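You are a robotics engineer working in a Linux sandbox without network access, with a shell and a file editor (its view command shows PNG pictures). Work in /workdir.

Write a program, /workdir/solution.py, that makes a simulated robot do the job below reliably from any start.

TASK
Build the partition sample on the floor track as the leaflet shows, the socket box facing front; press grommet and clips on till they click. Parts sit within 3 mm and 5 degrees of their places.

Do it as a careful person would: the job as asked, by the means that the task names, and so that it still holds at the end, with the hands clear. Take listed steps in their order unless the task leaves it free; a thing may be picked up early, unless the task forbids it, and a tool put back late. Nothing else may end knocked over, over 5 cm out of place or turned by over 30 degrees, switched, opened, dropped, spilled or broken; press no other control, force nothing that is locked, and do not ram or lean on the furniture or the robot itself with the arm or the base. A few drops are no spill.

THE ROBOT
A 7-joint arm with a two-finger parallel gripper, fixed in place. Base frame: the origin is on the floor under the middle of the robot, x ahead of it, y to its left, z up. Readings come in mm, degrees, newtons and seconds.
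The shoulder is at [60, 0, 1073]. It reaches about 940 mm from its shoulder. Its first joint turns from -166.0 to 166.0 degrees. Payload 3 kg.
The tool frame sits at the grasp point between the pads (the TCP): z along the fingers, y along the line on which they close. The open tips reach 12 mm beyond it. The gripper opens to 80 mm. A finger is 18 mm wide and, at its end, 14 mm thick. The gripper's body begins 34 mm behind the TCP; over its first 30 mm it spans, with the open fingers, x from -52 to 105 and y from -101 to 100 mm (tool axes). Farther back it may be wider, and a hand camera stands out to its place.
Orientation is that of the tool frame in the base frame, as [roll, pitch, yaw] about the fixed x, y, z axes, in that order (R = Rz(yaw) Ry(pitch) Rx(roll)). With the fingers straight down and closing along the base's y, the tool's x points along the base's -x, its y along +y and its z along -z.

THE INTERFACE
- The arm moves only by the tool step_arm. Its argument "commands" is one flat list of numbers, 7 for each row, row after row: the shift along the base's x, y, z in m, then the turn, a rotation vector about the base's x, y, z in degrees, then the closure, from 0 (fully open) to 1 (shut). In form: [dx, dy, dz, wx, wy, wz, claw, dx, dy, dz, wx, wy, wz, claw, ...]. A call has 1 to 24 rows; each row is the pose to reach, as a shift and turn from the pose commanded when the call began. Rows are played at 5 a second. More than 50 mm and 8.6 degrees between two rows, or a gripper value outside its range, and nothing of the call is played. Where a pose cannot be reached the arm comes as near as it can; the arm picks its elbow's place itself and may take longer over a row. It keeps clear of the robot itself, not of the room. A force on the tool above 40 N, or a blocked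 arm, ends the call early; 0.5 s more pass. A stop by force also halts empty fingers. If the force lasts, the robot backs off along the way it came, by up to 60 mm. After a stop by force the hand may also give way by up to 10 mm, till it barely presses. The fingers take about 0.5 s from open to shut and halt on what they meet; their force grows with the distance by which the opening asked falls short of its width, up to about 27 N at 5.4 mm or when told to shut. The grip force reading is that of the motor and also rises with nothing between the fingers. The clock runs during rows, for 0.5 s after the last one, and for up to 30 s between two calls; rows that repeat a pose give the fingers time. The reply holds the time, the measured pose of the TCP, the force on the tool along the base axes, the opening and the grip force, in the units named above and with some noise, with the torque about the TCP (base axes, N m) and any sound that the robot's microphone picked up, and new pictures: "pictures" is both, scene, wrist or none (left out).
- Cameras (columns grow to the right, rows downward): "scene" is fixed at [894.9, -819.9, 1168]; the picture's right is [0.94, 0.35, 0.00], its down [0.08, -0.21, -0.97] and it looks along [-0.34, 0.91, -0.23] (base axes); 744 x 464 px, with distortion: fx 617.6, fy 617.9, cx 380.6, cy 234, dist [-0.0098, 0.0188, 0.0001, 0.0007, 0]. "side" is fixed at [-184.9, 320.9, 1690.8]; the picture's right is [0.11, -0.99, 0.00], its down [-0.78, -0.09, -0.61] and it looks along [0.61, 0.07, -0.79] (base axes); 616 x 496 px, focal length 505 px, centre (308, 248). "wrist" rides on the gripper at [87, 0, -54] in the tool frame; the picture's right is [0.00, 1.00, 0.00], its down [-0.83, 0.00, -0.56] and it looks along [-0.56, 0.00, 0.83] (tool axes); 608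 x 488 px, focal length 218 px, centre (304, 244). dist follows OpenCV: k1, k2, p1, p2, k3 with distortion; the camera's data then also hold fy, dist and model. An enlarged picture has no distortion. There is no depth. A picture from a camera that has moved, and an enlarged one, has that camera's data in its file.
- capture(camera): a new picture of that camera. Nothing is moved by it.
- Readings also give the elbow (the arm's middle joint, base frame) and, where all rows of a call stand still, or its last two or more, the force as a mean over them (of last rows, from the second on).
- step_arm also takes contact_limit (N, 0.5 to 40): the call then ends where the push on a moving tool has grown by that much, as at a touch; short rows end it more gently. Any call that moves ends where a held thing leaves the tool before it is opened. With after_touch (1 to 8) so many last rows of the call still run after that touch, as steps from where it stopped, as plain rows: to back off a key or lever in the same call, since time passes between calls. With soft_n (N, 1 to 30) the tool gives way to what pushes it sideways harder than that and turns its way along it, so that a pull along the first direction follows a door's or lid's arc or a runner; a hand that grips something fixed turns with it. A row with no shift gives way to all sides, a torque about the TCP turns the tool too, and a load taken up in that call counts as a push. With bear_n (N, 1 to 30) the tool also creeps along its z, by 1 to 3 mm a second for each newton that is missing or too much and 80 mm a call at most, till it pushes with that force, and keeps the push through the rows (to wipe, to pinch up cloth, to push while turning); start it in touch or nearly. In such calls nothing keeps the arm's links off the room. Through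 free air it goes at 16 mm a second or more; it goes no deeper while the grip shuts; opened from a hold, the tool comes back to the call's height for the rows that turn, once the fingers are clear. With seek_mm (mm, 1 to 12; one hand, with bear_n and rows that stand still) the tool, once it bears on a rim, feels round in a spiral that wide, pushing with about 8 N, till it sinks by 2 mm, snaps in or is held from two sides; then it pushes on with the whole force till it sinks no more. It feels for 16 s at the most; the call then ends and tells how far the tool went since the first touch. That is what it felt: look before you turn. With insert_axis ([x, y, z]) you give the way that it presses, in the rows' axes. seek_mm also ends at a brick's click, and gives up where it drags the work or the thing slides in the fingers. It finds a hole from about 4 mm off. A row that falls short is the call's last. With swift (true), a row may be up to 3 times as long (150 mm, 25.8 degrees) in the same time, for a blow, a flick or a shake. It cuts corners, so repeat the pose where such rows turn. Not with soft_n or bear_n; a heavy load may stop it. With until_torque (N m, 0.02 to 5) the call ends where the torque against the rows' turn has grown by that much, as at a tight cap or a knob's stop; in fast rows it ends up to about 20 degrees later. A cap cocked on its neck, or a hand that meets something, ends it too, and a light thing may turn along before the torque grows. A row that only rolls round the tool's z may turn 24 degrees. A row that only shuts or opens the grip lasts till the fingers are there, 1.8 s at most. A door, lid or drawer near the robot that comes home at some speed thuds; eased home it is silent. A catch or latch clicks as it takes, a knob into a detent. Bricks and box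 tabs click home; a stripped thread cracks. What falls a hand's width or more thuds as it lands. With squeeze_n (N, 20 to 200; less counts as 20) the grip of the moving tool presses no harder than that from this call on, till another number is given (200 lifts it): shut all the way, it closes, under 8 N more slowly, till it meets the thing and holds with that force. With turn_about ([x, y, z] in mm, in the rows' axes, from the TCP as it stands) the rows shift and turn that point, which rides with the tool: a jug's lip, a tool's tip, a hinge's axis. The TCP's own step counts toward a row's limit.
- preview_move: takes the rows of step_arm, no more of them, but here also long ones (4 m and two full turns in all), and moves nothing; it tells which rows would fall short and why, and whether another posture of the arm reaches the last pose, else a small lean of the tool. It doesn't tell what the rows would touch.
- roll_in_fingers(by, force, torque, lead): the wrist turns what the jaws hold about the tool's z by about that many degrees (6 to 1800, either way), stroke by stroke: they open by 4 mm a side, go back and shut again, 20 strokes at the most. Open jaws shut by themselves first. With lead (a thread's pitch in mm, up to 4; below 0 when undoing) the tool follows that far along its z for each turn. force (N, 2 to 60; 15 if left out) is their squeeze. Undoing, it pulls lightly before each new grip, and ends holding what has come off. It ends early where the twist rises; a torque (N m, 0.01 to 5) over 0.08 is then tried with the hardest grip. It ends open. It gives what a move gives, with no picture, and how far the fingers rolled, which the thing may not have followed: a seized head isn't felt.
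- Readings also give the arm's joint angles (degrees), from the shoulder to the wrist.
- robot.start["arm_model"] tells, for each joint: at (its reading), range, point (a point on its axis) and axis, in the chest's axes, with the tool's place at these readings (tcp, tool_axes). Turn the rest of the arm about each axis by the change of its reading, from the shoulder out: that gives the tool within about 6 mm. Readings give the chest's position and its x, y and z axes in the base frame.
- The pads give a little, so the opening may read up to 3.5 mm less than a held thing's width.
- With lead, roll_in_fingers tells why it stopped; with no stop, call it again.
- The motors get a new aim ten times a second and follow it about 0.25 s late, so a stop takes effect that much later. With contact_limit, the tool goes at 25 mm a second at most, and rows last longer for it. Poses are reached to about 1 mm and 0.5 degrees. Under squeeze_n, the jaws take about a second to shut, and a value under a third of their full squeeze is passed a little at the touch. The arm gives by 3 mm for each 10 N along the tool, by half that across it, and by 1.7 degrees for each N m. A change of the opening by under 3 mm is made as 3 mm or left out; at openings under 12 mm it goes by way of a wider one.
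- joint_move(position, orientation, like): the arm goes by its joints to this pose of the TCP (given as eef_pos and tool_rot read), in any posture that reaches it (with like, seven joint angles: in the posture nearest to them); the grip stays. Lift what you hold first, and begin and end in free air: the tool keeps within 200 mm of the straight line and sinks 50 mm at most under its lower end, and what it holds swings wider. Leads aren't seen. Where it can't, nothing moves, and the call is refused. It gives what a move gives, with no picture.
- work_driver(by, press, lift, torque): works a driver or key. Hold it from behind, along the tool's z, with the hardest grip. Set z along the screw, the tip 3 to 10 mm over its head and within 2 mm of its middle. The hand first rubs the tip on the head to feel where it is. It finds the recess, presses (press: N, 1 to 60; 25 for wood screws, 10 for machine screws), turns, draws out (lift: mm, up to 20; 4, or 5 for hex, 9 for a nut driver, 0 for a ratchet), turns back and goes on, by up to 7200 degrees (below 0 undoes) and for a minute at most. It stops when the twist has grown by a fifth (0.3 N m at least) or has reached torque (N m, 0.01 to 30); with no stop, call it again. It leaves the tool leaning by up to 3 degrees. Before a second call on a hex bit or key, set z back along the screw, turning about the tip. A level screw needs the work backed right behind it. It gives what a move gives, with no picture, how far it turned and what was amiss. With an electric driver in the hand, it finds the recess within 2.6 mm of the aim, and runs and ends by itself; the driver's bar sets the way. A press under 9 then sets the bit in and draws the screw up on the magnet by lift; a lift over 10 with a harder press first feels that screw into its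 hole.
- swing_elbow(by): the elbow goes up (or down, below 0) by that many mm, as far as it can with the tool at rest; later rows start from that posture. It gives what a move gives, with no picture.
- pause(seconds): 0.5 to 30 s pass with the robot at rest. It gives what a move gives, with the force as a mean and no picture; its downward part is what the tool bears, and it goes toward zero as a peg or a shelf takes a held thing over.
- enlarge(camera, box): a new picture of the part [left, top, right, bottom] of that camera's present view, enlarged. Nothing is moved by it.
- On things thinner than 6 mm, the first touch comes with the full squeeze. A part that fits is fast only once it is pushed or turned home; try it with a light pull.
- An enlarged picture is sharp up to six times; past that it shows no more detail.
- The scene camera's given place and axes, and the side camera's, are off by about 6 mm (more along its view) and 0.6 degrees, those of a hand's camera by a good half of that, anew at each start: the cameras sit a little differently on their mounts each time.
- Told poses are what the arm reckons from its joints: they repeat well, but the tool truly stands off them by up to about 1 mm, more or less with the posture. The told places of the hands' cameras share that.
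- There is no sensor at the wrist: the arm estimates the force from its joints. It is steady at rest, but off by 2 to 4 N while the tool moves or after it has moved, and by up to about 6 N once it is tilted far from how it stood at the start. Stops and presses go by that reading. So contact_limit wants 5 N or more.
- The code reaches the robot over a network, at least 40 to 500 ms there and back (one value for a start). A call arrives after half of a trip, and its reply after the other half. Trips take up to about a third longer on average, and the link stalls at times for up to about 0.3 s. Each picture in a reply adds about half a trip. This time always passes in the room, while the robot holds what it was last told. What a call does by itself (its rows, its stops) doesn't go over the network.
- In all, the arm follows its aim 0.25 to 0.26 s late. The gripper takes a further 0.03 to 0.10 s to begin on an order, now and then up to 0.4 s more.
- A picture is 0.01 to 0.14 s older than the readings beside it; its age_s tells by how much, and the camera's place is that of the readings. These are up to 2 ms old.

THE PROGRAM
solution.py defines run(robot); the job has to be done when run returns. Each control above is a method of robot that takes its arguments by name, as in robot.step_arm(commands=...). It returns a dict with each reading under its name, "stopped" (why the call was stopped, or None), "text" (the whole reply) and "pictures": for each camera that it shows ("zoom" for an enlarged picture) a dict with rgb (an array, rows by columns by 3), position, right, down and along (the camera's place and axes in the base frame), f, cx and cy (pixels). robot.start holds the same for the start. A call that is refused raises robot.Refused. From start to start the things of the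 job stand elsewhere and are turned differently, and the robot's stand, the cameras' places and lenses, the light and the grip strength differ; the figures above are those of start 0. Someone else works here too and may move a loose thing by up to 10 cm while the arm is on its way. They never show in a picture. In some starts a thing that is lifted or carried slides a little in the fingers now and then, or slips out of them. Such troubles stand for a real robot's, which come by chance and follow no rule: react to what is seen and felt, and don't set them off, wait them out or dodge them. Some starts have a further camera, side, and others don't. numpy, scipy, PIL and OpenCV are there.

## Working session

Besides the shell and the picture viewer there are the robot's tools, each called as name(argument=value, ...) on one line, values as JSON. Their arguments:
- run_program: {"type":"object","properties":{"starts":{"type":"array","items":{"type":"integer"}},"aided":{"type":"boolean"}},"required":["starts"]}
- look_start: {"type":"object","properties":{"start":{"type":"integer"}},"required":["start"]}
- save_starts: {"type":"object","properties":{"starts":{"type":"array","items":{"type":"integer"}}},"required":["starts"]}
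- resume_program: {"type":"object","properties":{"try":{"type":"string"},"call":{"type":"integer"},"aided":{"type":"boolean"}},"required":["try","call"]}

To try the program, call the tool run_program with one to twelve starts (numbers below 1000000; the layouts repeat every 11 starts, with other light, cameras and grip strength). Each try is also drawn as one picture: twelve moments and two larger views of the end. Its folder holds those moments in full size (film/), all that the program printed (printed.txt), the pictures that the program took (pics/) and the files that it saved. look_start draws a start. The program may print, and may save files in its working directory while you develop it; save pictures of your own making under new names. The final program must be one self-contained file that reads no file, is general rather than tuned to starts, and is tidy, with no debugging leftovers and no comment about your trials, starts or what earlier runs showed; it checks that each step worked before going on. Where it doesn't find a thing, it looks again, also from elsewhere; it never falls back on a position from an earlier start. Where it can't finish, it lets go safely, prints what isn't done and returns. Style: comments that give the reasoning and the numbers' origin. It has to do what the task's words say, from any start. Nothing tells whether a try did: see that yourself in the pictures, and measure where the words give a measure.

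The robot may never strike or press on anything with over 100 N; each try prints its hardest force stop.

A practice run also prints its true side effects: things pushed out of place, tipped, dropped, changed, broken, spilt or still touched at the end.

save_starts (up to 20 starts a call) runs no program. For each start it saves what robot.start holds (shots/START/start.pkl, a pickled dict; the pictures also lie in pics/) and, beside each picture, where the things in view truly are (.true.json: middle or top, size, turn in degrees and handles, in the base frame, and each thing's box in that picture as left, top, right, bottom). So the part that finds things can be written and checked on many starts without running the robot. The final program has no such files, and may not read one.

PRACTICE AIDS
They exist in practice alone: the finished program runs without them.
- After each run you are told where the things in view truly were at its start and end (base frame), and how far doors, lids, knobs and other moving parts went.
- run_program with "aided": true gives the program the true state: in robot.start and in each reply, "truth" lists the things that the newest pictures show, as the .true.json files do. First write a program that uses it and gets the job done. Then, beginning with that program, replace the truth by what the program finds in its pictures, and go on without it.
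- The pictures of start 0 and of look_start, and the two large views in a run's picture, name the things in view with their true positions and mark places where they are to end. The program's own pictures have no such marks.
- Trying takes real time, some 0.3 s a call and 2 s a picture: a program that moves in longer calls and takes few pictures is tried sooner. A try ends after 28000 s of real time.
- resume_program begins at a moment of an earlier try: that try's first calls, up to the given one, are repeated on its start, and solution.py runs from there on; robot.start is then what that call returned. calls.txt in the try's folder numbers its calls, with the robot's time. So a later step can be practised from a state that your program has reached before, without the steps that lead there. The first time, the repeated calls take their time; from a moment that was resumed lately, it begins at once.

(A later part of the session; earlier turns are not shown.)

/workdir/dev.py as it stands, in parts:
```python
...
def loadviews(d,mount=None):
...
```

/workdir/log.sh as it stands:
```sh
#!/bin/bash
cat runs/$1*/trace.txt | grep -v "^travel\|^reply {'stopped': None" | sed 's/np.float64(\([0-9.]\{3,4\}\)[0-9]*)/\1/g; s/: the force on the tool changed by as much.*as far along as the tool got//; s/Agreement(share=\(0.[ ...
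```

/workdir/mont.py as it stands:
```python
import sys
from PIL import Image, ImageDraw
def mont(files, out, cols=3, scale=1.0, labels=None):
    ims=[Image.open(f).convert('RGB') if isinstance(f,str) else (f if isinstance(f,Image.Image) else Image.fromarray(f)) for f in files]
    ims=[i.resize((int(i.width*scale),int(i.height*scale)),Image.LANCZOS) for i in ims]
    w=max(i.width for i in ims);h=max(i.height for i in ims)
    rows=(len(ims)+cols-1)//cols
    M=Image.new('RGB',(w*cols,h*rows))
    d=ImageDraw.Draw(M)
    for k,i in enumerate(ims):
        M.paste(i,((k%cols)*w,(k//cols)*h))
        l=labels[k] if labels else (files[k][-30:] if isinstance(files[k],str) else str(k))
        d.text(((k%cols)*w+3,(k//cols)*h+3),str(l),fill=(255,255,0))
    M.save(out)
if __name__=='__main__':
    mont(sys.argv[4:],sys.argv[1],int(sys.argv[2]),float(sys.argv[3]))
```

```bash
cd /workdir && ./log.sh 014_start48 200 | grep -v "^hunt\|^base\|^inspect" | sed -n '/= pink board/,$p' | head -30; echo; ./log.sh 014_start29 200 | grep -v "^hunt\|^base" | sed -n '/= middle stud/,$p' | grep -v "^hold\|^ " | head -90
```

```text
===== pink board
detour pink board cost 15.5 12.5 22.0 [ 71.42 0. 128.51]
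confirm pink board [ 0.49 -0.3 0.49 0.06 -0.24 -0.04] A(0.95 110/110) 0.47 82
confirm pink board [-0.93 0.01 0.46 0.03 -0.13 0.01] A(0.98 94/94) 0.48 83
grip pink board 12.5 12.5 33.6 [-1. 0.1 0.4] off [-0.14 0.44 0.42 0.21 0.27 0.24]
hold pink board [-0.37 -0.86 0.76 -0.25 0.24 -0.03] 0.97 68 84 12.5
hold pink board [ 0.23 0.13 -0.46 0.03 -0.39 0.02] 0.96 66 85 12.5
set down [-0.06 -0.27 0.31 0.13 0.1 0.18] None [-0.1 0.9 -1.2]
lies [ 0.91 -1.03 0.15 0. -0. 0.1 ]
confirm pink board [-0.04 0.01 0.33 0. -0.29 0. ] A(0.97 106/106) 0.47 87
plan pink board cost 4.0 12.5 9.5 [ 2.12 -0. 137.25]
confirm pink board [ 1.48 0.38 -0.06 -0.07 -0.05 -0. ] A(0.98 120/120) 0.49 88
confirm pink board [ 0.96 -0.03 -0.26 0. 0.39 0.01] A(0.96 118/118) 0.52 89
grip pink board 12.5 12.2 34.0 [-1.2 0.3 0.3] off [ 0.05 0.11 0.19 -0.15 0.43 -0.09]
hold pink board [ 0.25 -0.1 0.54 0. -0.13 0.13] 0.96 91 90 12.2
reply {'stopped': 'stopped in row 12: the held thing left the tool; the commanded pose is now the measured one', 'stopped in row 12': 'the held thing left the tool; the commanded pose is now the measu
TROUBLE the arm was stopped on its way stopped in row 12: the held thing left the tool; the commanded pose is now the measured one
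reply {'out of reach, approached as far as the arm can': 'row 1'}
TROUBLE the pink board was not found None
reply {'out of reach, approached as far as the arm can': 'row 1'}
TROUBLE the pink board was not found None
reply {'out of reach, approached as far as the arm can': 'row 1'}
TROUBLE the pink board was not found None
TROUBLE the pink board was not found None
TROUBLE the pink board was not found None
TROUBLE the pink board was not found None
TROUBLE the pink board was not found None
TROUBLE the pink board was not found None
TROUBLE the pink board was not found None
cpu 217.569418212

===== middle stud
plan middle stud cost 5.0 48 22.0 [ 14.79 -0. 120.19]
confirm stud [ 0.8 -0.5 -1.02 0.01 -0.04 0.8 ] A(0.79 420/420) 0.82 23
reply {'stopped': "stopped in row 9"}
TROUBLE the hand met something on its way to the stud stopped in row 9
===== middle stud
plan middle stud cost 5.0 48 16.0 [-12.88 0. 125.99]
reply {'out of reach, approached as far as the arm can': 'row 1'}
review wool A(0.39 114/114) 0.5040649956330422 [24]
confirm stud [ 0.94 0.16 -1.51 -0.07 -0.18 -0.04] A(0.75 217/217) 0.81 24
confirm stud [-0.96 0.07 -0.51 -0.02 0.41 -0.51] A(0.81 428/428) 0.87 25
grip stud 48 47.4 35.3 [ 0.3 -1.1 0.4] off [-0.75 -0.1 0.14 -0.29 0.22 0.02]
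reply {'out of reach, approached as far as the arm can': 'row 1'}
down middle stud aim [0. 0.] height -0.1 None [-1.2 -0.2 2.9] [ 0.03 -0.21 0.09] 47.4 0
heights 0.22207514596323108 0.2425685037795299 0.25654666934134474
offset middle stud [0.31 0.35 0.06] 0.5775768108968805
===== right stud
plan right stud cost 14.2 48 16.0 [ 15.11 0. 126.23]
confirm stud [-0.3 -0.07 -0.42 0.02 0.1 0.85] A(0.79 420/420) 0.82 31
confirm stud [-0.2 0.61 -0.32 -0.01 0.14 -2.24] A(0.87 418/418) 0.90 32
reply {'stopped': "stopped in row 4"}
TROUBLE the fingers met something at the stud None
===== right stud
plan right stud cost 20.8 48 16.0 [ 15.11 0. 126.23]
confirm stud [ 0.15 -0.27 -0.27 0.07 0.1 1.73] A(0.80 421/421) 0.82 33
confirm stud [-0.03 0.2 0.19 -0.12 -0.12 -1.7 ] A(0.87 418/418) 0.90 34
reply {'stopped': "stopped in row 9"}
TROUBLE the fingers met something at the stud None
===== right stud
plan right stud cost 28.9 48 16.0 [ 15.11 0. 126.23]
confirm stud [-0.39 -0.09 -0.42 0.11 0.15 1.42] A(0.80 421/421) 0.82 35
confirm stud [ 0.13 0.24 -0.19 -0.09 0.15 -1.36] A(0.85 418/418) 0.89 36
reply {'stopped': "stopped in row 11"}
TROUBLE the fingers met something at the stud None
===== right stud
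plan right stud cost 36.9 48 16.0 [ 15.11 0. 126.23]
confirm stud [-0.1 -0.21 -0.48 0.1 0.08 1.49] A(0.80 421/421) 0.82 37
confirm stud [ 0.14 -0.05 0.47 -0.08 -0.05 -1.25] A(0.85 419/419) 0.89 38
reply {'stopped': "stopped in row 11"}
TROUBLE the fingers met something at the stud None
===== right stud
plan right stud cost 45.7 48 16.0 [ 13.02 0. 126.6 ]
confirm stud [-0.05 -0.03 -0.55 0.05 0.07 1.21] A(0.80 421/421) 0.82 39
confirm stud [ 0.13 0.19 0.57 -0.05 -0.1 -1.06] A(0.84 419/419) 0.88 40
grip stud 48 47.4 35.4 [ 0.5 -1.2 0.4] off [-0.13 -0.18 0.02 -0.39 0.17 0.47]
reply {'stopped': "stopped in row 14"}
down right stud aim [0. 0.] height 0.9 stopped in row 14 [-0.5 0.2 -0.1] [ 0.08 -0.23 0.29] 47.4 0
heights 1.050355601579156 1.165015667618016 1.2622818214934943
offset right stud [0.4 0.01 0.28] 1.0749270763888337
===== wool
plan wool cost 1.3 46 22.0 [ 0. 0. 94.99]
review wool A(0.13 135/135) 0.8095135418999713 [46]
confirm wool [ 0.01 0.11 -0.17 0.07 -0.06 -0.05] A(0.79 135/135) 0.81 46
confirm wool [ 0.22 -0.31 0.5 -0.07 -0.35 0.16] A(0.87 135/135) 0.89 47
grip wool 46 46.1 36.2 [-0.3 -1. 1.8] off [-0.15 -0.41 0.16 -0.3 -0.06 -0.08]
down wool aim [-0.08 0. ] height 0.0 None [-1.2 0.7 2.9] [-0.05 0.01 0.08] 46.1 0
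heights -0.12286052377122303 0.13206113577869516 0.3869827953286098
offset wool [0.67 0.05 0.15] 0.2863609637211609
===== socket box
plan socket box cost 3.7 47.0 12.0 [ 0.21 -0. 72.68]
confirm box [-0.57 0.08 -0.32 0.08 0.25 0.01] A(0.71 209/209) 0.73 53
confirm box [ 0.33 0.06 0.32 -0.09 -0.18 -0.01] A(0.83 205/205) 0.86 54
grip box 47.0 46.2 35.4 [-2.2 -0.3 0.4] off [ 0.32 0.06 0.11 -0.39 -0.23 0.11]
down socket box aim [0.13 0. ] height 0.2 None [-0.3 -0.7 2.1] [ 0. -0.04 0.08] 46.2 0
heights 0.13150238923049073 0.16964858078810394 0.20782061065566637
offset socket box [0.48 0.31 0.2 ] 0.4094417206865585
===== head track
plan head track cost 5.4 53 22.0 [-3.48 0. 20.96]
reply {'out of reach, approached as far as the arm can': 'row 1'}
confirm head track [-0.59 0.13 0.33 0.08 -0.07 -0.01] A(0.94 272/272) 0.95 60
confirm head track [-0.14 0.16 0.15 0.16 0.08 0. ] A(0.93 203/203) 0.96 61
grip head track 53 53.2 36.6 [-1.5 1. -0.7] off [ 0.45 0.61 0.28 0.28 0.19 -0.22]
down head track aim [-0. 0.8] height 0.7 None [-2. -2.1 1.9] [ 0.21 -0.07 0.18] 53.2 0
heights 0.29873376834495957 0.7442524801556374 1.192863234746028
offset head track [-0.44 0.35 0.59] 0.1160824557932479
===== grommet
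plan grommet cost 5.5 35 9.5 [-0. -0. 18.5]
confirm grommet [-0.09 -0.14 0.07 -0.45 0.04 0. ] A(0.80 262/262) 0.80 67
confirm grommet [ 0.05 0.33 -0.12 0.07 -0.13 0.01] A(0.14 261/261) 0.14 68
TROUBLE the grommet is not where it was None
inspect grommet 0.68 lead inf []
found grommet [ 573.72 -313.03 748.18] -58.507743610737954 [-0. 0. 1.]
===== grommet
plan grommet cost 5.5 35 9.5 [ 0. -0. 18.5]
confirm grommet [-0.62 -0.12 -0.01 0.29 0.33 0. ] A(0.67 259/259) 0.69 72
confirm grommet [-0.06 -0.27 0.7 -0.28 -0.44 -0. ] A(0.90 259/259) 0.91 73
grip grommet 35 33.8 29.4 [ 0.1 -0.3 0.2] off [-0.18 -0.12 -0.03 -0.04 0.39 0.29]
reply {'stopped': 'stopped in row 14: the held thing left the tool; the commanded pose is now the measured one', 'heard': 'thud', 'stopped in row 14': 'the held thing left the tool; the commanded pose
TROUBLE the arm was stopped on its way stopped in row 14: the held thing left the tool; the commanded pose is now the measured one
inspect grommet 0.82 lead inf []
```

View /workdir/runs/014_start48/film.png

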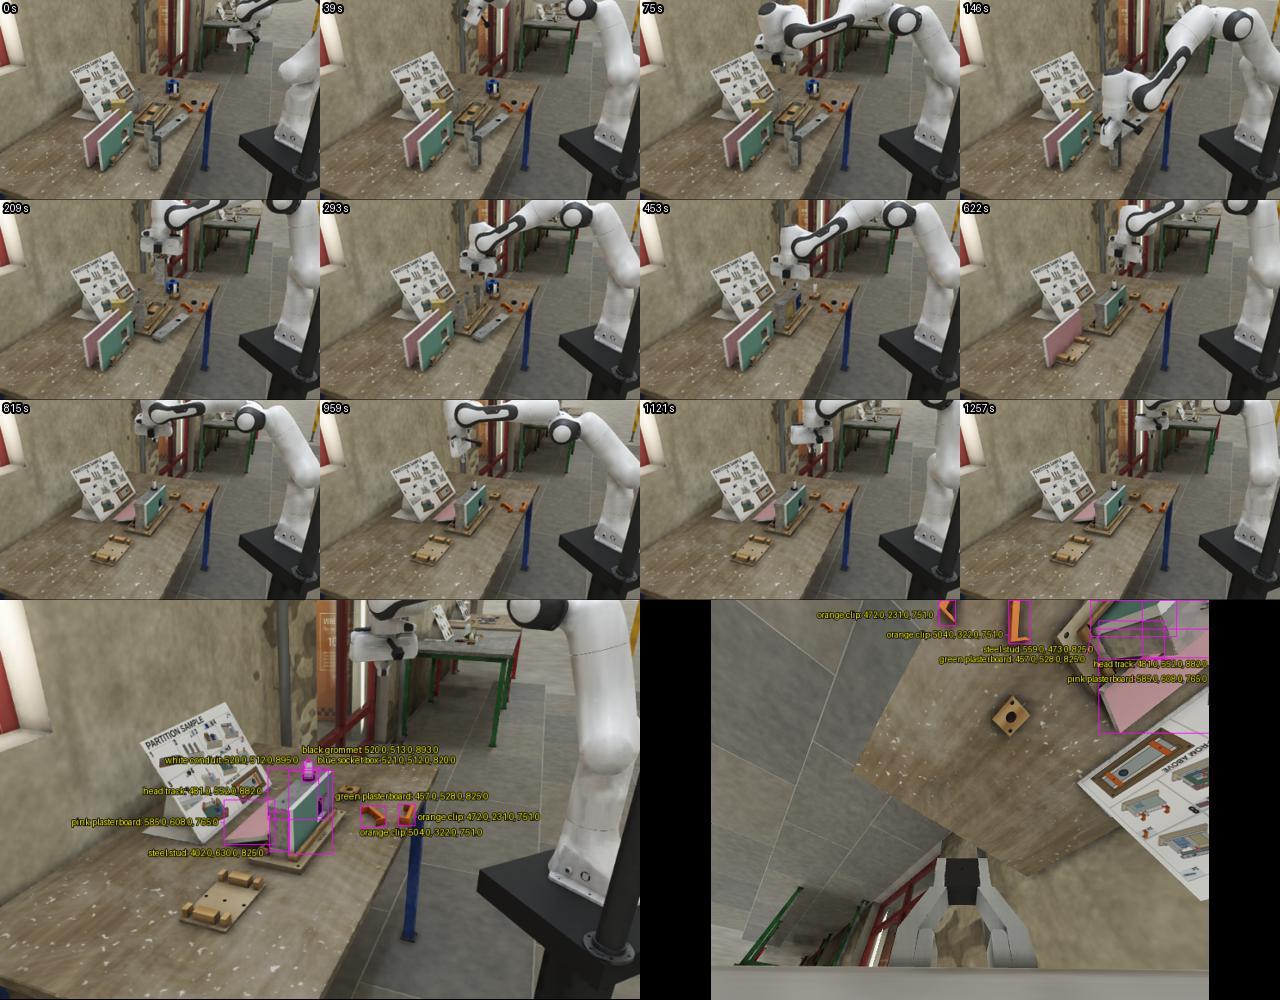

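```bash
cd /workdir && ./log.sh 014_start29 200 | grep -v "^hunt\|^base" | head -42 | grep -v "^hold\|^ "; ./log.sh 014_start29 200 | tail -42 | grep -v "^hunt\|^=====\|^TROUBLE th"; cat > t17.py <<'E'
from dev import *
V=loadviews('014_start29')
ids=[23,25,31,32,39,40]
mont([V[i-1].rgb for i in ids],'v/a.png',3,0.85,ids)
E
python3 t17.py; echo; ./log.sh 014_start31 200 | grep -v "^hunt\|^base" | sed -n '/= left clip/,$p' | head -20;  ./log.sh 014_start30 200 | grep -v "^hunt\|^base" | sed -n '/= right clip/,$p' | head -30; ./log.sh 014_start47 200 | grep -v "^hunt\|^base" | sed -n '/= pink/,/= left clip/p'
```

```text
reply {'out of reach, approached as far as the arm can': 'row 1'}
reply {'out of reach, approached as far as the arm can': 'row 1'}
reply {'out of reach, approached as far as the arm can': 'row 1'}
reply {'out of reach, approached as far as the arm can': 'row 1'}
reply {'out of reach, approached as far as the arm can': 'row 1'}
reply {'out of reach, approached as far as the arm can': 'row 1'}
front [0.19, 0.03]
calibrated [480.33 100.18 757.39] -90.02494039195876 [ 2.33 -3.02 0.23 0.43 0.74 -0.08] A(0.79 7729/7729)
inspect green board 0.77 lead 3.5 []
found green board [488.46 425.32 814.55] -90.04542363826118 [0. 0. 1.]
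inspect pink board 0.83 lead inf []
found pink board [552.49 425.22 814.75] -90.06267179198946 [0. 0. 1.]
inspect head track 0.87 lead 9.4 []
found head track [320.24 87.98 756.52] -108.14078280414313 [ 0. -0. 1.]
inspect wool 0.62 lead inf []
found wool [628.96 141.21 791.76] -176.22176724528288 [-0. 0. 1.]
inspect box 0.70 lead 3.5 []
found box [ 580.35 -167.43 781.95] -60.09642401794737 [-0. 0. 1.]
inspect conduit 0.67 lead inf []
found conduit [ 445.16 -199.72 792.56] 164.98345788457573 [-0. 0. 1.]
inspect stud 0.68 lead 12.7 []
found stud [436.74 323.92 805.7 ] 60.570690776607876 [ 0. -0. 1.]
inspect stud 0.65 lead 8.6 []
found stud [748.85 341.77 805.73] -125.40984188762843 [ 0. -0. 1.]
inspect stud 0.65 lead 5.3 []
found stud [283.34 420.59 804.14] -1.5422662718004696 [ 0. -0. 1.]
inspect clip 0.82 lead 22.0 []
found clip [635.4 -66.69 750.76] -121.93199063193839 [-1. -0. 0.]
inspect clip 0.79 lead 11.2 []
found clip [ 286.6 -245.52 750.47] -102.03822690690656 [-1. -0. -0.]
inspect grommet 0.68 lead inf []
found grommet [ 489.19 -299.11 747.25] -23.47283607905438 [ 0. -0. 1.]
reply {'stopped': "stopped in row 9"}
felt True 1.1179791872525584 758.5071937192944 [-0.2 0.9 -0.6]
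===== left stud
plan left stud cost 1.4 48 22.0 [ 0. 0. 119.99]
reply {'out of reach, approached as far as the arm can': 'row 1'}
confirm stud [-0.23 0.03 -0.23 -0.14 -0.1 -0.25] A(0.77 424/424) 0.79 16
confirm stud [0.25 0.14 0.58 0.05 0.05 0.03] A(0.82 424/424) 0.86 17
grip stud 48 47.9 35.6 [-0.1 0. -0.8] off [ 0.23 0.06 0.11 0.1 -0.05 -0.47]
base [-0.45 0.08 -0.24 0.01 0.01 0.01] A(0.77 283/611) [66]
 head track [-0.46 0.38 0.59 0.08 0.07 -0.05] A(0.94 247/247)
offset head track [-0.44 0.35 0.59] 0.1160824557932479
plan grommet cost 5.5 35 9.5 [-0. -0. 18.5]
confirm grommet [-0.09 -0.14 0.07 -0.45 0.04 0. ] A(0.80 262/262) 0.80 67
confirm grommet [ 0.05 0.33 -0.12 0.07 -0.13 0.01] A(0.14 261/261) 0.14 68
inspect grommet 0.68 lead inf []
found grommet [ 573.72 -313.03 748.18] -58.507743610737954 [-0. 0. 1.]
plan grommet cost 5.5 35 9.5 [ 0. -0. 18.5]
confirm grommet [-0.62 -0.12 -0.01 0.29 0.33 0. ] A(0.67 259/259) 0.69 72
confirm grommet [-0.06 -0.27 0.7 -0.28 -0.44 -0. ] A(0.90 259/259) 0.91 73
grip grommet 35 33.8 29.4 [ 0.1 -0.3 0.2] off [-0.18 -0.12 -0.03 -0.04 0.39 0.29]
hold grommet [ 0.33 -0.37 0.15 0.01 0.01 -0. ] 0.88 195 74 33.8
reply {'stopped': 'stopped in row 14: the held thing left the tool; the commanded pose is now the measured one', 'heard': 'thud', 'stopped in row 14': 'the held thing left the tool; the commanded pose
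inspect grommet 0.82 lead inf []
found grommet [ 592.91 -269.82 748.46] -128.88211766524623 [-0. -0. -1.]
cpu 152.017061477

===== left clip
detour clip cost 2.5 11.0 16.0 [ -8.45 -20.59 25.5 ]
confirm clip [ 0.15 0.08 -0.07 -0.05 0.05 -0.36] A(0.93 171/171) 0.75 92
confirm clip [-0.01 0.21 -1.32 -1.13 -0.1 0.5 ] A(0.11 160/160) 0.05 93
TROUBLE the clip is not where it was None
inspect clip 0.77 lead 8.2 []
found clip [506.87 348.56 751.61] -15.040097541990017 [-1. -0. -0.]
===== left clip
detour clip cost 16.4 4.2 9.5 [-17.38 42.5 10.57]
TROUBLE the clip is out of reach None
===== left clip
detour clip cost 24.4 4.2 9.5 [-17.38 42.5 10.57]
TROUBLE the clip is out of reach None
===== left clip
detour clip cost 32.0 4.2 9.5 [-18.02 42.5 10.96]
TROUBLE the clip is out of reach None
===== left clip
detour clip cost 39.9 4.2 9.5 [-17.38 42.5 10.57]
TROUBLE the clip is out of reach None
===== left clip
===== right clip
detour clip cost 15.5 4.2 9.5 [-17.38 -42.5 10.57]
confirm clip [ 0.6 0.28 0.15 -0.13 0.2 -0.2 ] A(0.84 136/136) 0.91 109
confirm clip [-0.45 0.04 -0.17 -0.48 0.35 0.03] A(0.96 232/232) 0.66 110
grip clip 4.2 3.1 30.9 [0. 2.6 1.9] off [ 0.25 0.2 -0.52 0.32 0.08 0.25]
hold clip [-0.21 -0.58 0.44 -0.16 0.14 0.06] 0.96 204 111 3.1
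TROUBLE there is no way to a pose None
hold clip [-0.49 -0.48 0.04 -0.21 0.27 0.09] 0.93 198 112 3.1
hold clip [-0.06 0.2 0.07 -0.17 -0.29 0.13] 0.95 198 113 3.1
set down [ 0.06 -0.39 0.33 -0.05 -0.13 0.06] None [0.7 0.5 0.9]
lies [ 0.13 -0.39 0.88 -0.24 -0. -0. ]
confirm clip [ 0.04 0.04 -0.14 0.14 0.11 0.12] A(0.92 232/232) 0.92 115
===== right clip
detour clip cost 15.6 4.2 9.5 [-17.38 -42.5 10.57]
confirm clip [ 0.38 -0.13 0.35 0.11 0.17 -0.16] A(0.94 92/92) 0.96 116
confirm clip [-0.5 0.06 -0.41 -0.15 -0.35 0.12] A(0.95 232/232) 0.63 117
grip clip 4.2 3.1 31.3 [0.9 1.8 0.1] off [ 0.58 0.09 -0.35 0.43 0.02 0.23]
hold clip [-0.13 -0.97 -0.1 -0.26 0.17 0.11] 0.96 204 118 3.1
TROUBLE there is no way to a pose None
hold clip [ 0.09 0.13 -0.1 -0.27 0.28 0.04] 0.94 204 119 3.1
hold clip [-0.3 -0.01 0.06 0.05 -0.33 0.09] 0.96 197 120 3.1
set down [-0.23 -0.31 -0.24 -0.26 -0.22 -0.03] None [0.7 2.1 1.8]
lies [ 0.29 -0.35 0.08 -0.02 0. -0. ]
confirm clip [-0.05 0.02 -0.12 0.05 0.3 -0.01] A(0.88 232/232) 0.86 122
===== right clip
detour clip cost 15.8 4.2 9.5 [-17.38 -42.5 10.57]
confirm clip [ 0.18 -0.24 0.21 0.29 0.13 -0.05] A(0.96 91/91) 0.95 123
confirm clip [-0.36 0.15 -0.13 -0.39 -0.39 0.01] A(0.94 232/232) 0.60 124
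grip clip 4.2 3.1 31.2 [1.6 1.6 0.6] off [ 0.25 -0.21 -0.09 -0.35 0.07 0.01]
hold clip [-0.01 -0.74 -0.05 0.03 0.02 -0.01] 0.95 204 125 3.1
===== pink board
plan pink board cost 2.9 12.5 9.5 [ 0. -0. 136.5]
confirm pink board [ 0.58 0.07 0.53 0.01 -0.24 -0. ] A(0.97 120/120) 0.44 83
confirm pink board [ 0.69 0.16 0.35 -0. 0.12 0.02] A(0.97 114/114) 0.48 84
grip pink board 12.5 12.3 38.0 [-0.6 -0.1 0. ] off [ 0.25 -0.25 0.28 0.17 0.29 -0.02]
hold pink board [ 0.05 -0.26 -0.06 -0.04 -0.36 0. ] 0.98 68 85 12.3
hold pink board [-0.01 -0.05 0.27 -0.01 0.1 -0.01] 0.97 66 87 12.3
down pink board aim [0. 0.] height 12.4 None [ 0.6 0.6 -3.4] [-0.06 0.09 0.05] 12.3 1
hold pink board [-0.03 0.1 0.12 0.01 0.25 -0. ] 0.96 66 88 12.3
heights 11.478905915462008 12.376613138207752 13.27432036095349
 pink board [-0.4 0.2 -0.06 -0.24 -0.21 -0.02] A(0.85 121/121)
MEASURED pink board [ 1.31 2.46 -1.96] 1.145167904156929 A(0.89 386/616) [89, 90, 91]
offset pink board [ 1.31 2.46 -1.96] 1.145167904156929
===== left clip
```

View /workdir/v/a.png

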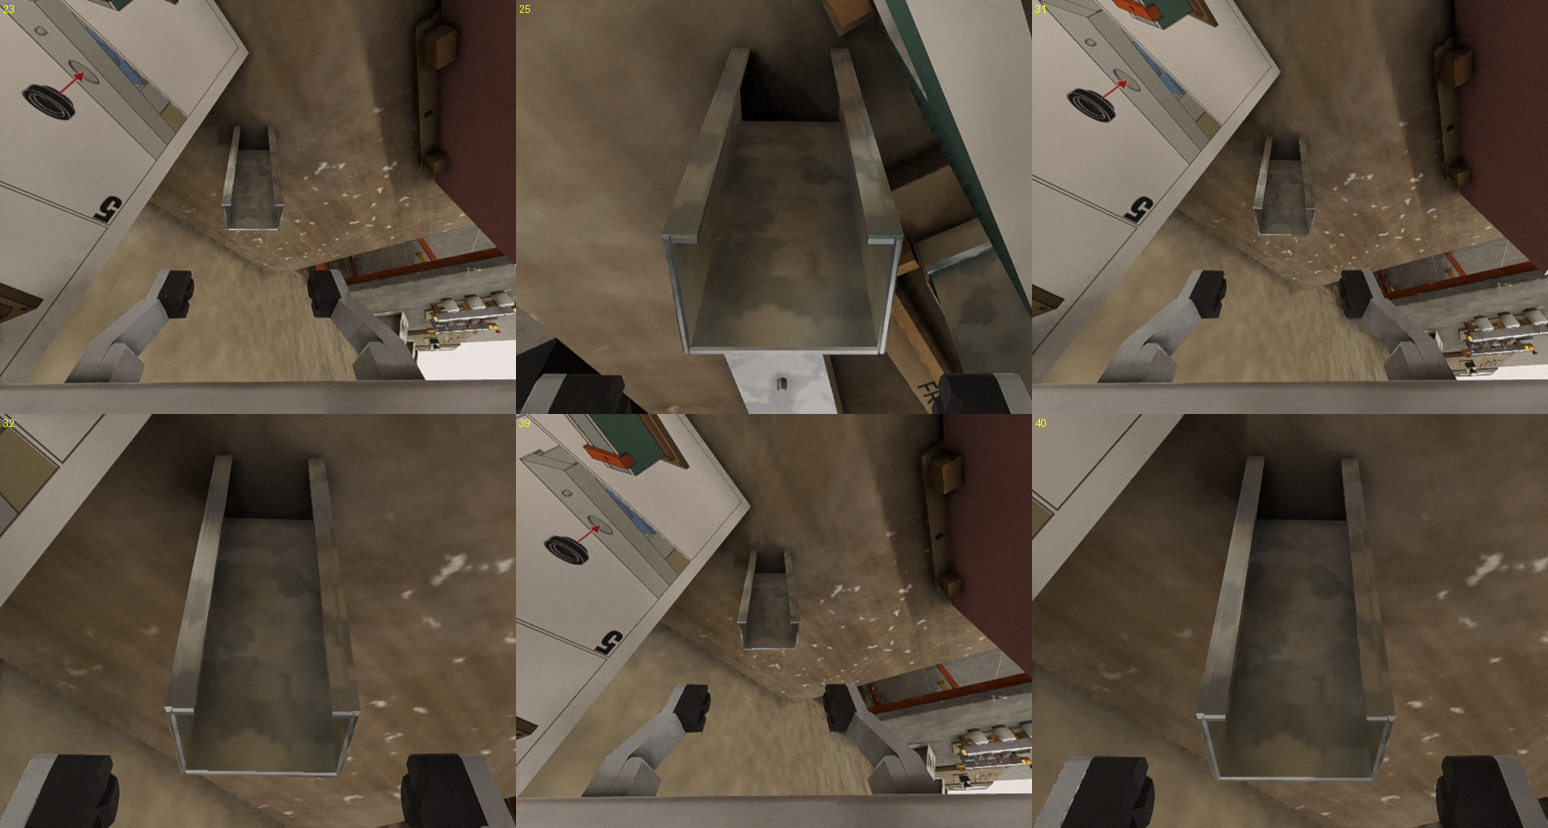

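```bash
cd /workdir && ls && wc -l src/*.py && cat src/a_head.py src/b_shape.py src/c_parts.py
```

```text
base0.py
build.sh
cal0.pkl
cal1.pkl
cal10.pkl
dev.py
fmt.py
hand_view.py
log.sh
m5.py
meas0.py
meas1.py
meas2.py
meas3.py
meas4.py
mont.py
old_handle.py
pics
runs
shots
solution.py
src
start0
sub.py
t1.py
t10.py
t11.py
t12.py
t13.py
t14.py
t15.py
t16.py
t17.py
t18.py
t19.py
t2.py
t20.py
t21.py
t3.py
t4.py
t5.py
t6.py
t7.py
t8.py
t9.py
t_ik.py
v
x_job.py
x_survey.py
    77 src/a_head.py
   177 src/b_shape.py
   192 src/c_parts.py
   217 src/d_view.py
   217 src/e_find.py
   187 src/f_arm.py
   150 src/g_moves.py
   179 src/g_survey.py
   230 src/h_grasp.py
   323 src/i_handle.py
   157 src/j_job.py
    20 src/z_dev.py
  2126 total
"""Builds the partition sample as its leaflet shows."""
import collections
import contextlib
import functools
import itertools

import cv2
import numpy as np
from scipy import ndimage
from scipy.spatial import ConvexHull
from scipy.spatial.transform import Rotation

# ---------------------------------------------------------------------------
# Poses: 4 x 4 matrices, millimetres and degrees.
# ---------------------------------------------------------------------------


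def shift(x=0.0, y=0.0, z=0.0):
    T = np.eye(4)
    T[:3, 3] = x, y, z
    return T


def turn(axis, angle):
    T = np.eye(4)
    T[:3, :3] = Rotation.from_euler(axis, angle, degrees=True).as_matrix()
    return T


def twist(six):
    """The pose of a shift and a rotation vector (radians)."""
    T = shift(*six[:3])
    T[:3, :3] = Rotation.from_rotvec(six[3:6]).as_matrix()
    return T


def untwist(T):
    return np.r_[T[:3, 3], Rotation.from_matrix(T[:3, :3]).as_rotvec()]


def inv(T):
    out = np.eye(4)
    out[:3, :3] = T[:3, :3].T
    out[:3, 3] = -T[:3, :3].T @ T[:3, 3]
    return out


def moved(pose, axes, move):
    """A pose after a move given in other axes. It is squared up, as rounding errors would multiply."""
    return twist(untwist(pose @ axes @ move @ inv(axes)))


def apply(T, points):
    return np.asarray(points, float) @ T[:3, :3].T + T[:3, 3]


def apart(A, B):
    """Distance and angle between two poses."""
    six = untwist(inv(A) @ B)
    return np.linalg.norm(six[:3]), np.degrees(np.linalg.norm(six[3:]))


def between(A, B, share):
    """The pose that share of the straight way from A to B."""
    T = A @ twist(np.r_[0, 0, 0, untwist(inv(A) @ B)[3:] * share])
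    T[:3, 3] = A[:3, 3] + (B[:3, 3] - A[:3, 3]) * share
    return T


def heading(vector):
    return np.degrees(np.arctan2(vector[1], vector[0]))


def unit(v):
    return v / (np.linalg.norm(v, axis=-1, keepdims=True) + 1e-12)


# ---------------------------------------------------------------------------
# Shapes: convex solids (for hiding and for collisions) and the edges that a
# camera can see on them.
# ---------------------------------------------------------------------------


def block(xs, ys, zs):
    return np.array(list(itertools.product(xs, ys, zs)), float)


def drum(radius, zs, x=0.0, y=0.0):
    a = np.radians(np.arange(0, 360, 22.5))
    return np.array([(x + radius * c, y + radius * s, z)
                     for z in zs for c, s in zip(np.cos(a), np.sin(a))])


def both(value):
    return -value, value


def path(points, closed=False):
    """The straight edges that join these points in turn."""
    points = list(points)
    return list(zip(points, points[1:] + points[:1] if closed else points[1:]))


def frame(xs, ys, z):
    """The four edges of a level rectangle."""
    return path([(xs[0], ys[0], z), (xs[1], ys[0], z), (xs[1], ys[1], z), (xs[0], ys[1], z)], True)


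def posts(corners, zs):
    return [((x, y, zs[0]), (x, y, zs[1])) for x, y in corners]


def cage(xs, ys, zs):
    """The twelve edges of a block."""
    return frame(xs, ys, zs[0]) + frame(xs, ys, zs[1]) + posts(itertools.product(xs, ys), zs)


class Shape:
    """solids: corner lists; lines: pairs of ends; rings: (x, y, z, radius), level;
    tubes: (x, y, radius, low, high), upright, of which only the outline shows."""

    def __init__(self, solids, lines=(), rings=(), tubes=(), spacing=3.0, trim=1.5):
        self.solids, self.tubes, self.spacing = solids, tubes, spacing
        self.faces = [np.unique(ConvexHull(s).equations.round(6), axis=0) for s in solids]
        self.corners = np.vstack(solids)
        self.low, self.high = self.corners.min(0), self.corners.max(0)
        self.middle = (self.low + self.high) / 2
        self.radius = np.linalg.norm(self.corners - self.middle, axis=1).max()
        marks = [np.zeros((0, 7))]
        for a, b in np.array(lines, float):
            length = np.linalg.norm(b - a)
            n = max(1, int((length - 2 * trim) / spacing))
            at = trim + (np.arange(n) + 0.5) / n * (length - 2 * trim)
            marks.append(np.c_[a + np.outer(at, unit(b - a)), np.tile(unit(b - a), (n, 1)), np.full(n, len(marks))])
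        for x, y, z, r in rings:
            a = np.linspace(0, 2 * np.pi, max(12, int(4 * np.pi * r / spacing)), endpoint=False)
            marks.append(np.c_[x + r * np.cos(a), y + r * np.sin(a), z + 0 * a,
                               -np.sin(a), np.cos(a), 0 * a, np.full(len(a), len(marks))])
        self.marks = np.vstack(marks)

    def hull(self):
        return Shape([self.corners])

    def core(self):
        return Shape([self.middle + 0.8 * (self.corners - self.middle)])

    def skeleton(self):
        """Points along the solids' edges: two convex bodies can only meet at one of these."""
        points = []
        for solid in self.solids:
            hull = ConvexHull(solid)
            for face, corners in enumerate(hull.simplices):
                for k, other in enumerate(hull.neighbors[face]):
                    if other > face and hull.equations[face, :3] @ hull.equations[other, :3] < 0.999:
                        a, b = solid[np.delete(corners, k)]
                        length = np.linalg.norm(b - a)
                        points.append(np.linspace(a, b, 2 + int(length / max(4, length / 24))))
        return np.unique(np.vstack(points).round(2), axis=0)

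    def edges(self, eye):
        """Points on the edges and their directions, for an eye at this place in the shape's frame."""
        marks = [self.marks]
        for x, y, r, low, high in self.tubes:
            far = np.hypot(eye[0] - x, eye[1] - y)
            z = np.arange(low + 1, high - 0.9, self.spacing / 2)
            for a in both(np.arccos(r / far)) if far > 1.5 * r else ():
                a += np.arctan2(eye[1] - y, eye[0] - x)
                marks.append(np.c_[np.tile([x + r * np.cos(a), y + r * np.sin(a)], (len(z), 1)), z,
                                   np.tile([0, 0, 1, 0], (len(z), 1))])
        marks = np.vstack(marks)
        return marks[:, :3], marks[:, 3:6], marks[:, 6]

    def cut(self, eye, points, grow):
        """Where each ray from the eye (0) through a point (1) first meets the shape; inf if never."""
        rays = points - eye
        first = np.full(len(points), np.inf)
        for faces in self.faces:
            start = faces[:, :3] @ eye + faces[:, 3] - grow
            slope = rays @ faces[:, :3].T
            at = -start / np.where(np.abs(slope) < 1e-9, 1e-9, slope)
            enter = np.where(slope < -1e-9, at, 0).max(1)
            leave = np.where(slope >= -1e-9, at, np.inf).min(1)
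            first = np.where(enter < leave, np.minimum(first, enter), first)
        return first

    def gap(self, points):
        """How far each point lies outside the shape (a little low near corners)."""
        return np.min([(points @ f[:, :3].T + f[:, 3]).max(1) for f in self.faces], axis=0)


class Thing:
    """A shape at a pose in the base frame, or in the tool's frame while it is held."""

    def __init__(self, shape, pose, held=False):
        self.shape, self.pose, self.held = shape, pose, held

    def pose_in(self, view):
        return view.tool @ self.pose if self.held else self.pose

    @property
    def middle(self):
        return apply(self.pose, self.shape.middle)


def clearance(things, others, enough=30.0):
    """The smallest gap between two sets of things, enough at the most; it is negative
    where they overlap, and not worked out any further below -4."""
    least = enough
    for a, b in itertools.product(things, others):
        if least < -4:
            break
        if np.linalg.norm(a.middle - b.middle) > a.shape.radius + b.shape.radius + least:
            continue
        for one, two in ((a, b), (b, a)):
            points = apply(inv(two.pose) @ one.pose, one.shape.skeleton)
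            points = points[((points > two.shape.low - least) & (points < two.shape.high + least)).all(1)]
            if len(points):
                least = min(least, two.shape.gap(points).min())
    return least


def lowest(things):
    return min(apply(t.pose, t.shape.corners)[:, 2].min() for t in things)


# The hand in the tool's frame: the data sheet's figures, rounded outward.
PALM = Shape([
    np.vstack([block(both(21), both(102), [-34]), block(both(32), both(102), [-108])]),
    block((-53, -25), both(18), (-84, -42)),
    block((-46, 46), (-90, 46), (-260, -108)),
    block((-20, 45), (40, 105), (-125, -75))])
CAMERA = Shape([block((74, 113), both(22), (-88, -48)),
                np.vstack([block([28], both(8), (-103, -87)), block([80], both(8), (-84, -68))])])


@functools.lru_cache(maxsize=None)
def fingers(width):
    solids = []
    for side in both(1):
        def ys(inner, outer):
            return side * (width / 2 + inner), side * (width / 2 + outer)
        solids += [block(both(9), ys(0, 14), (-6, 12)),
                   np.vstack([block(both(9), ys(5, 14), [-6]), block(both(10.5), ys(11, 25), [-23])]),
                   block(both(10.5), ys(10, 25), (-34, -23))]
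    return Shape(solids)


def hand_at(tool, width):
    return [Thing(shape, tool) for shape in (fingers(round(width)), PALM, CAMERA)]


# ---------------------------------------------------------------------------
# The kit. Sizes were measured on enlarged pictures of the parts. Each shape has
# its origin in the middle of its foot and stands as it does in the finished
# sample: x along the track to the right, y to the back, z up.
# ---------------------------------------------------------------------------

PLATE = 18.0             # thickness of the floor track's plate; the sample's origin is on top of it


def make_base():
    solids = [block(both(165), both(70), (-PLATE, 0)), block(both(131), both(25), (0, 2))]
    lines = frame(both(165), both(70), 0)
    for s in both(1):
        solids += [
            block(both(131), (s * 24.8, s * 26.4), (0, 28)),                       # the track's flange
            np.vstack([block(both(132), (s * 40.2, s * 50.2), (0, 16)),            # the board's rail
                       block(both(132), (s * 42.8, s * 47.8), [20])]),
            np.vstack([block((s * 18.1, s * 92.9), both(24.8), (2, 17)),           # the block of a bay
                       block((s * 20, s * 91), both(24.8), [20])]),
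            block((s * 129.1, s * 132), both(24.8), (2, 21))]                      # the track's end
        solids += [block((s * 132, s * 141), (t * 26.5, t * 50.2), (0, 22)) for t in both(1)]
        lines += [((-130, s * y, 20), (130, s * y, 20)) for y in (42.8, 47.8)]
        lines += [((s * x, -23, z), (s * x, 23, z)) for x, z in ((18.1, 17), (20, 20), (91, 20), (92.9, 17))]
    screws = [(x, y, 0.8, 3.9) for x in both(154) for y in both(59)]
    return Shape(solids, lines, screws, spacing=4)


def make_leaflet():
    """An A3 sheet that leans back on a prop."""
    sheet = [(-210, -96.5, 0), (210, -96.5, 0), (210, 48, 265), (-210, 48, 265)]
    return Shape([np.vstack([sheet, block(both(210), [96.5], [0])])], path(sheet, True), spacing=6)


def make_stud():
    """A channel that opens toward +x."""
    x, y, lip, t, top = 17.5, 24, 17, 1.5, 130
    solids = [block((-x, t - x), both(y), (0, top))]
    for s in both(1):
        solids += [block(both(x), (s * y, s * (y - t)), (0, top)), block((x - t, x), (s * y, s * lip), (0, top))]
    outer = [(x, lip), (x, y), (-x, y), (-x, -y), (x, -y), (x, -lip)]
    inner = [(x - t, lip), (x - t, y - t), (t - x, y - t), (t - x, t - y), (x - t, t - y), (x - t, -lip)]
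    lines = posts(outer + [inner[0], inner[-1]], (0, top))
    for outline, z in itertools.product((outer, inner), (0, top)):
        lines += path((a, b, z) for a, b in outline)
    return Shape(solids, lines, spacing=2.5, trim=1)


def make_box():
    """Open toward -y, with the conduit's collar on top."""
    body = both(37), both(23.5), (0, 72)
    return Shape([block(*body), drum(14.1, (72, 85))], cage(*body), [(0, 0, 85, 14.1)], [(0, 0, 14.1, 72, 85)])


def make_wool():
    """Its edges are rounded, so they show a little inside its size."""
    body = both(36), both(22.5), (0, 105.5)
    return Shape([block(*body)], cage(*body), trim=6)


def make_head():
    """A channel that opens downward, with capped ends, the grommet's hole and two pins for the clips."""
    x, y, top = 131, 26.5, 27
    solids = [block(both(x), both(y), (top - 2, top))] + [drum(2.5, (top, 34), at) for at in both(100)]
    for s in both(1):
        solids += [block(both(x), (s * y, s * (y - 1.6)), (0, top)), block((s * x, s * (x - 1.6)), both(y), (12, top))]
    lines = frame(both(x), both(y), top) + posts(itertools.product(both(x), both(y)), (0, top))
    lines += [((-x, s, 0), (x, s, 0)) for s in both(y)]
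    return Shape(solids, lines, [(55.5, 0, top, 13.1)] + [(at, 0, top, 2.5) for at in both(100)])


def make_grommet():
    return Shape([drum(17.5, (7, 16)), drum(13, (0, 7))], (), [(0, 0, 16, 17.5), (0, 0, 16, 13), (0, 0, 7, 17.5)],
                 [(0, 0, 17.5, 7, 16)], spacing=2)


def make_conduit():
    rings = [(0, 0, z, r) for z in (0, 90) for r in (10, 7.9)]
    return Shape([drum(10, (0, 90))], (), rings, [(0, 0, 10, 0, 90)])


def make_board(window):
    body = both(131), both(6.25), (0, 134)
    lines = cage(*body)
    for y in body[1] if window else ():
        lines += path([(21, y, 29), (90, y, 29), (90, y, 91), (21, y, 91)], True)
    return Shape([block(*body)], lines, spacing=4)


def make_clip():
    """A bridge across the partition; its legs taper at their ends."""
    x, y, inner, back, top = 11, 44.6, 40.4, 20, 31
    solids = [block(both(x), both(y), (back, top))]
    outline = [(-y, 0), (-y, top), (y, top), (y, 0), (y - 1, 0), (inner, 8), (inner, back),
               (-inner, back), (-inner, 8), (1 - y, 0)]
    lines = [((-x, a, b), (x, a, b)) for a, b in outline[:4]]
    for s in both(1):
        solids.append(np.vstack([block(both(x), (s * y, s * inner), (8, back)),
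                                 block(both(x), (s * y, s * (y - 1)), [0])]))
        lines += [edge for edge in path(((s * x, a, b) for a, b in outline), True)
                  if np.linalg.norm(np.subtract(*edge)) > 3]
    return Shape(solids, lines, [(0, 0, top, 3.1)], spacing=2, trim=1)


# Two parallel faces that the pads can take: they close along the y of axes; xs and zs bound the
# faces. A round one may be turned about the part's z. cost says how much worse it is than the best.
Pinch = collections.namedtuple('Pinch', 'axes width xs zs cost round', defaults=(0.0, False))
ALONG_X, ALONG_Y, ALONG_Z = turn('z', 90), np.eye(4), turn('x', 90)


class Kind:
    """A sort of part. twins: the turns about its middle that leave it the same. rests: the turns
    with which it lies still on the bench. heft: how much a grip off its middle matters.
    colour: the logarithms of red and blue over green, and of green, less those of the bench."""

    def __init__(self, name, shape, colour, pinches=(), twins=(), rests=(), heft=1.0):
        self.name, self.shape, self.colour, self.pinches, self.heft = name, shape, colour, pinches, heft
        middle = shift(*shape.middle)
        self.twins = [np.eye(4)] + [middle @ twin @ inv(middle) for twin in twins]
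        self.rests = [np.eye(4)] + list(rests)
        # The same, but telling twins apart: they differ for a hand that holds the part.
        turns = [rest @ twin for rest in self.rests for twin in self.twins]
        self.lies = list({tuple(turned[2, :3].round(2) + 0.0): turned for turned in turns[::-1]}.values())

    def resting(self, turned):
        """The pose of a part so turned that touches z = 0 from above, its middle over the origin."""
        pose = turned @ shift(*-self.shape.middle)
        return shift(z=-apply(pose, self.shape.corners)[:, 2].min()) @ pose


HALF_X, HALF_Y, HALF_Z = (turn(axis, 180) for axis in 'xyz')
SPINS = [turn('z', angle) for angle in range(30, 360, 30)]
BASE = Kind('floor track', make_base(), None, twins=[HALF_Z])
LEAFLET = Kind('leaflet', make_leaflet(), (-0.07, 0.12, 0.45))
HOLDER = Kind("conduit's holder", Shape([block(both(28), both(28), (0, 26))], cage(both(28), both(28), (0, 26))), None)
RACK = Shape([block(both(90), both(23), (-8, 0)), block(both(81), both(19), (0, 26))])     # round the foot of a board
STUD = Kind('stud', make_stud(), (-0.05, 0.06, 0.0),
            [Pinch(ALONG_Y, 48, both(17.5), (0, 130))]
            + [Pinch(ALONG_X, 35, lip, (0, 130), 1.0) for lip in ((17, 24), (-24, -17))],
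            [HALF_X], [turn('y', 90), turn('y', -90), turn('x', 90)])
WOOL = Kind('wool', make_wool(), (0.01, -0.23, 0.1),
            [Pinch(ALONG_Y, 46, both(34), (2, 105)), Pinch(ALONG_X, 73, both(21), (2, 105), 2.0)],
            [HALF_X, HALF_Y, HALF_Z], [turn('x', 90), turn('y', 90)], 0.5)
BOX = Kind('box', make_box(), (-0.52, 0.62, -0.3),
           [Pinch(ALONG_Y, 47, both(37), (68.5, 72)), Pinch(ALONG_X, 74, both(23.5), (0, 72), 2.5),
            Pinch(ALONG_Y, 28.2, both(4), (72, 85), 2.5, True)],
           [], [turn('x', 90), turn('x', -90), turn('y', 90), turn('y', -90)])
HEAD = Kind('head track', make_head(), (-0.09, 0.14, 0.4),
            [Pinch(ALONG_Y, 53, both(131), (0, 27))]
            + [Pinch(shift(z=13.5) @ ALONG_Z, 27, both(90), flange, 2.0) for flange in ((23, 26.5), (-26.5, -23))],
            [], [turn('x', 90), turn('x', -90), HALF_X], 2.0)
GROMMET = Kind('grommet', make_grommet(), (-0.09, 0.14, -0.55),
               [Pinch(ALONG_Y, 35, both(5), (7, 16), 0.0, True)], SPINS, [HALF_X, turn('x', 90)])
CONDUIT = Kind('conduit', make_conduit(), (-0.05, 0.09, 0.25), [Pinch(ALONG_Y, 20, both(5), (0, 90), 0.0, True)],
               SPINS + [HALF_X] + [HALF_X @ spin for spin in SPINS], [turn('x', 90)], 0.5)
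GREEN = Kind('green board', make_board(True), (-0.33, 0.05, -0.15),
             [Pinch(ALONG_Y, 12.5, both(131), (92, 134))], heft=2.0)
PINK = Kind('pink board', make_board(False), (0.17, 0.16, -0.15),
            [Pinch(ALONG_Y, 12.5, both(131), (92, 134))], heft=2.0)
BOARDS = GREEN, PINK
CLIP = Kind('clip', make_clip(), (0.38, -0.54, 0.1),
            [Pinch(ALONG_X, 22, both(44.6), (20, 31)), Pinch(shift(z=25.5) @ ALONG_Z, 11, both(11), both(40))]
            + [Pinch(shift(y=y), 4.2, both(11), (3, 20), 1.0) for y in both(42.5)],
            [HALF_Z], [turn('y', 90), HALF_Y], 0.2)

# The leaflet's steps, in its order. entry: how far above its place a part first meets the sample.
# guides: the parts that it has to fit between or onto, and along: in which of x and y they bind it.
# loose: how far above its place the fingers let go of it, as there is no room for them lower down.
Place = collections.namedtuple('Place', 'name kind pose entry guides along loose clicks',
                               defaults=((), (1, 1), 0.0, False))
STUDS = 'left stud', 'middle stud', 'right stud'
PLACES = [
    Place('left stud', STUD, shift(-111, 0, 2), 26),
    Place('middle stud', STUD, shift(0, 0, 2), 26),
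    Place('right stud', STUD, shift(111, 0, 2) @ HALF_Z, 26),
    Place('wool', WOOL, shift(-55.5, 0, 20), 112, STUDS[:2], (1, 0)),
    Place('socket box', BOX, shift(55.5, 0, 20), 112, STUDS[1:], (1, 0)),
    Place('head track', HEAD, shift(0, 0, 107), 25, STUDS[::2]),
    Place('grommet', GROMMET, shift(55.5, 0, 127), 7, ['head track'], loose=2, clicks=True),
    Place('conduit', CONDUIT, shift(55.5, 0, 92), 51, ['grommet']),
    Place('green board', GREEN, shift(0, -33.3, 0), 134, loose=14),
    Place('pink board', PINK, shift(0, 33.3, 0), 134, loose=14),
    Place('left clip', CLIP, shift(-100, 0, 114), 20, ['head track'], loose=5, clicks=True),
    Place('right clip', CLIP, shift(100, 0, 114), 20, ['head track'], loose=5, clicks=True)]
PLACE = {place.name: place for place in PLACES}


class Part(Thing):
    def __init__(self, kind, pose):
        super().__init__(kind.shape, pose)
        self.kind = kind
```

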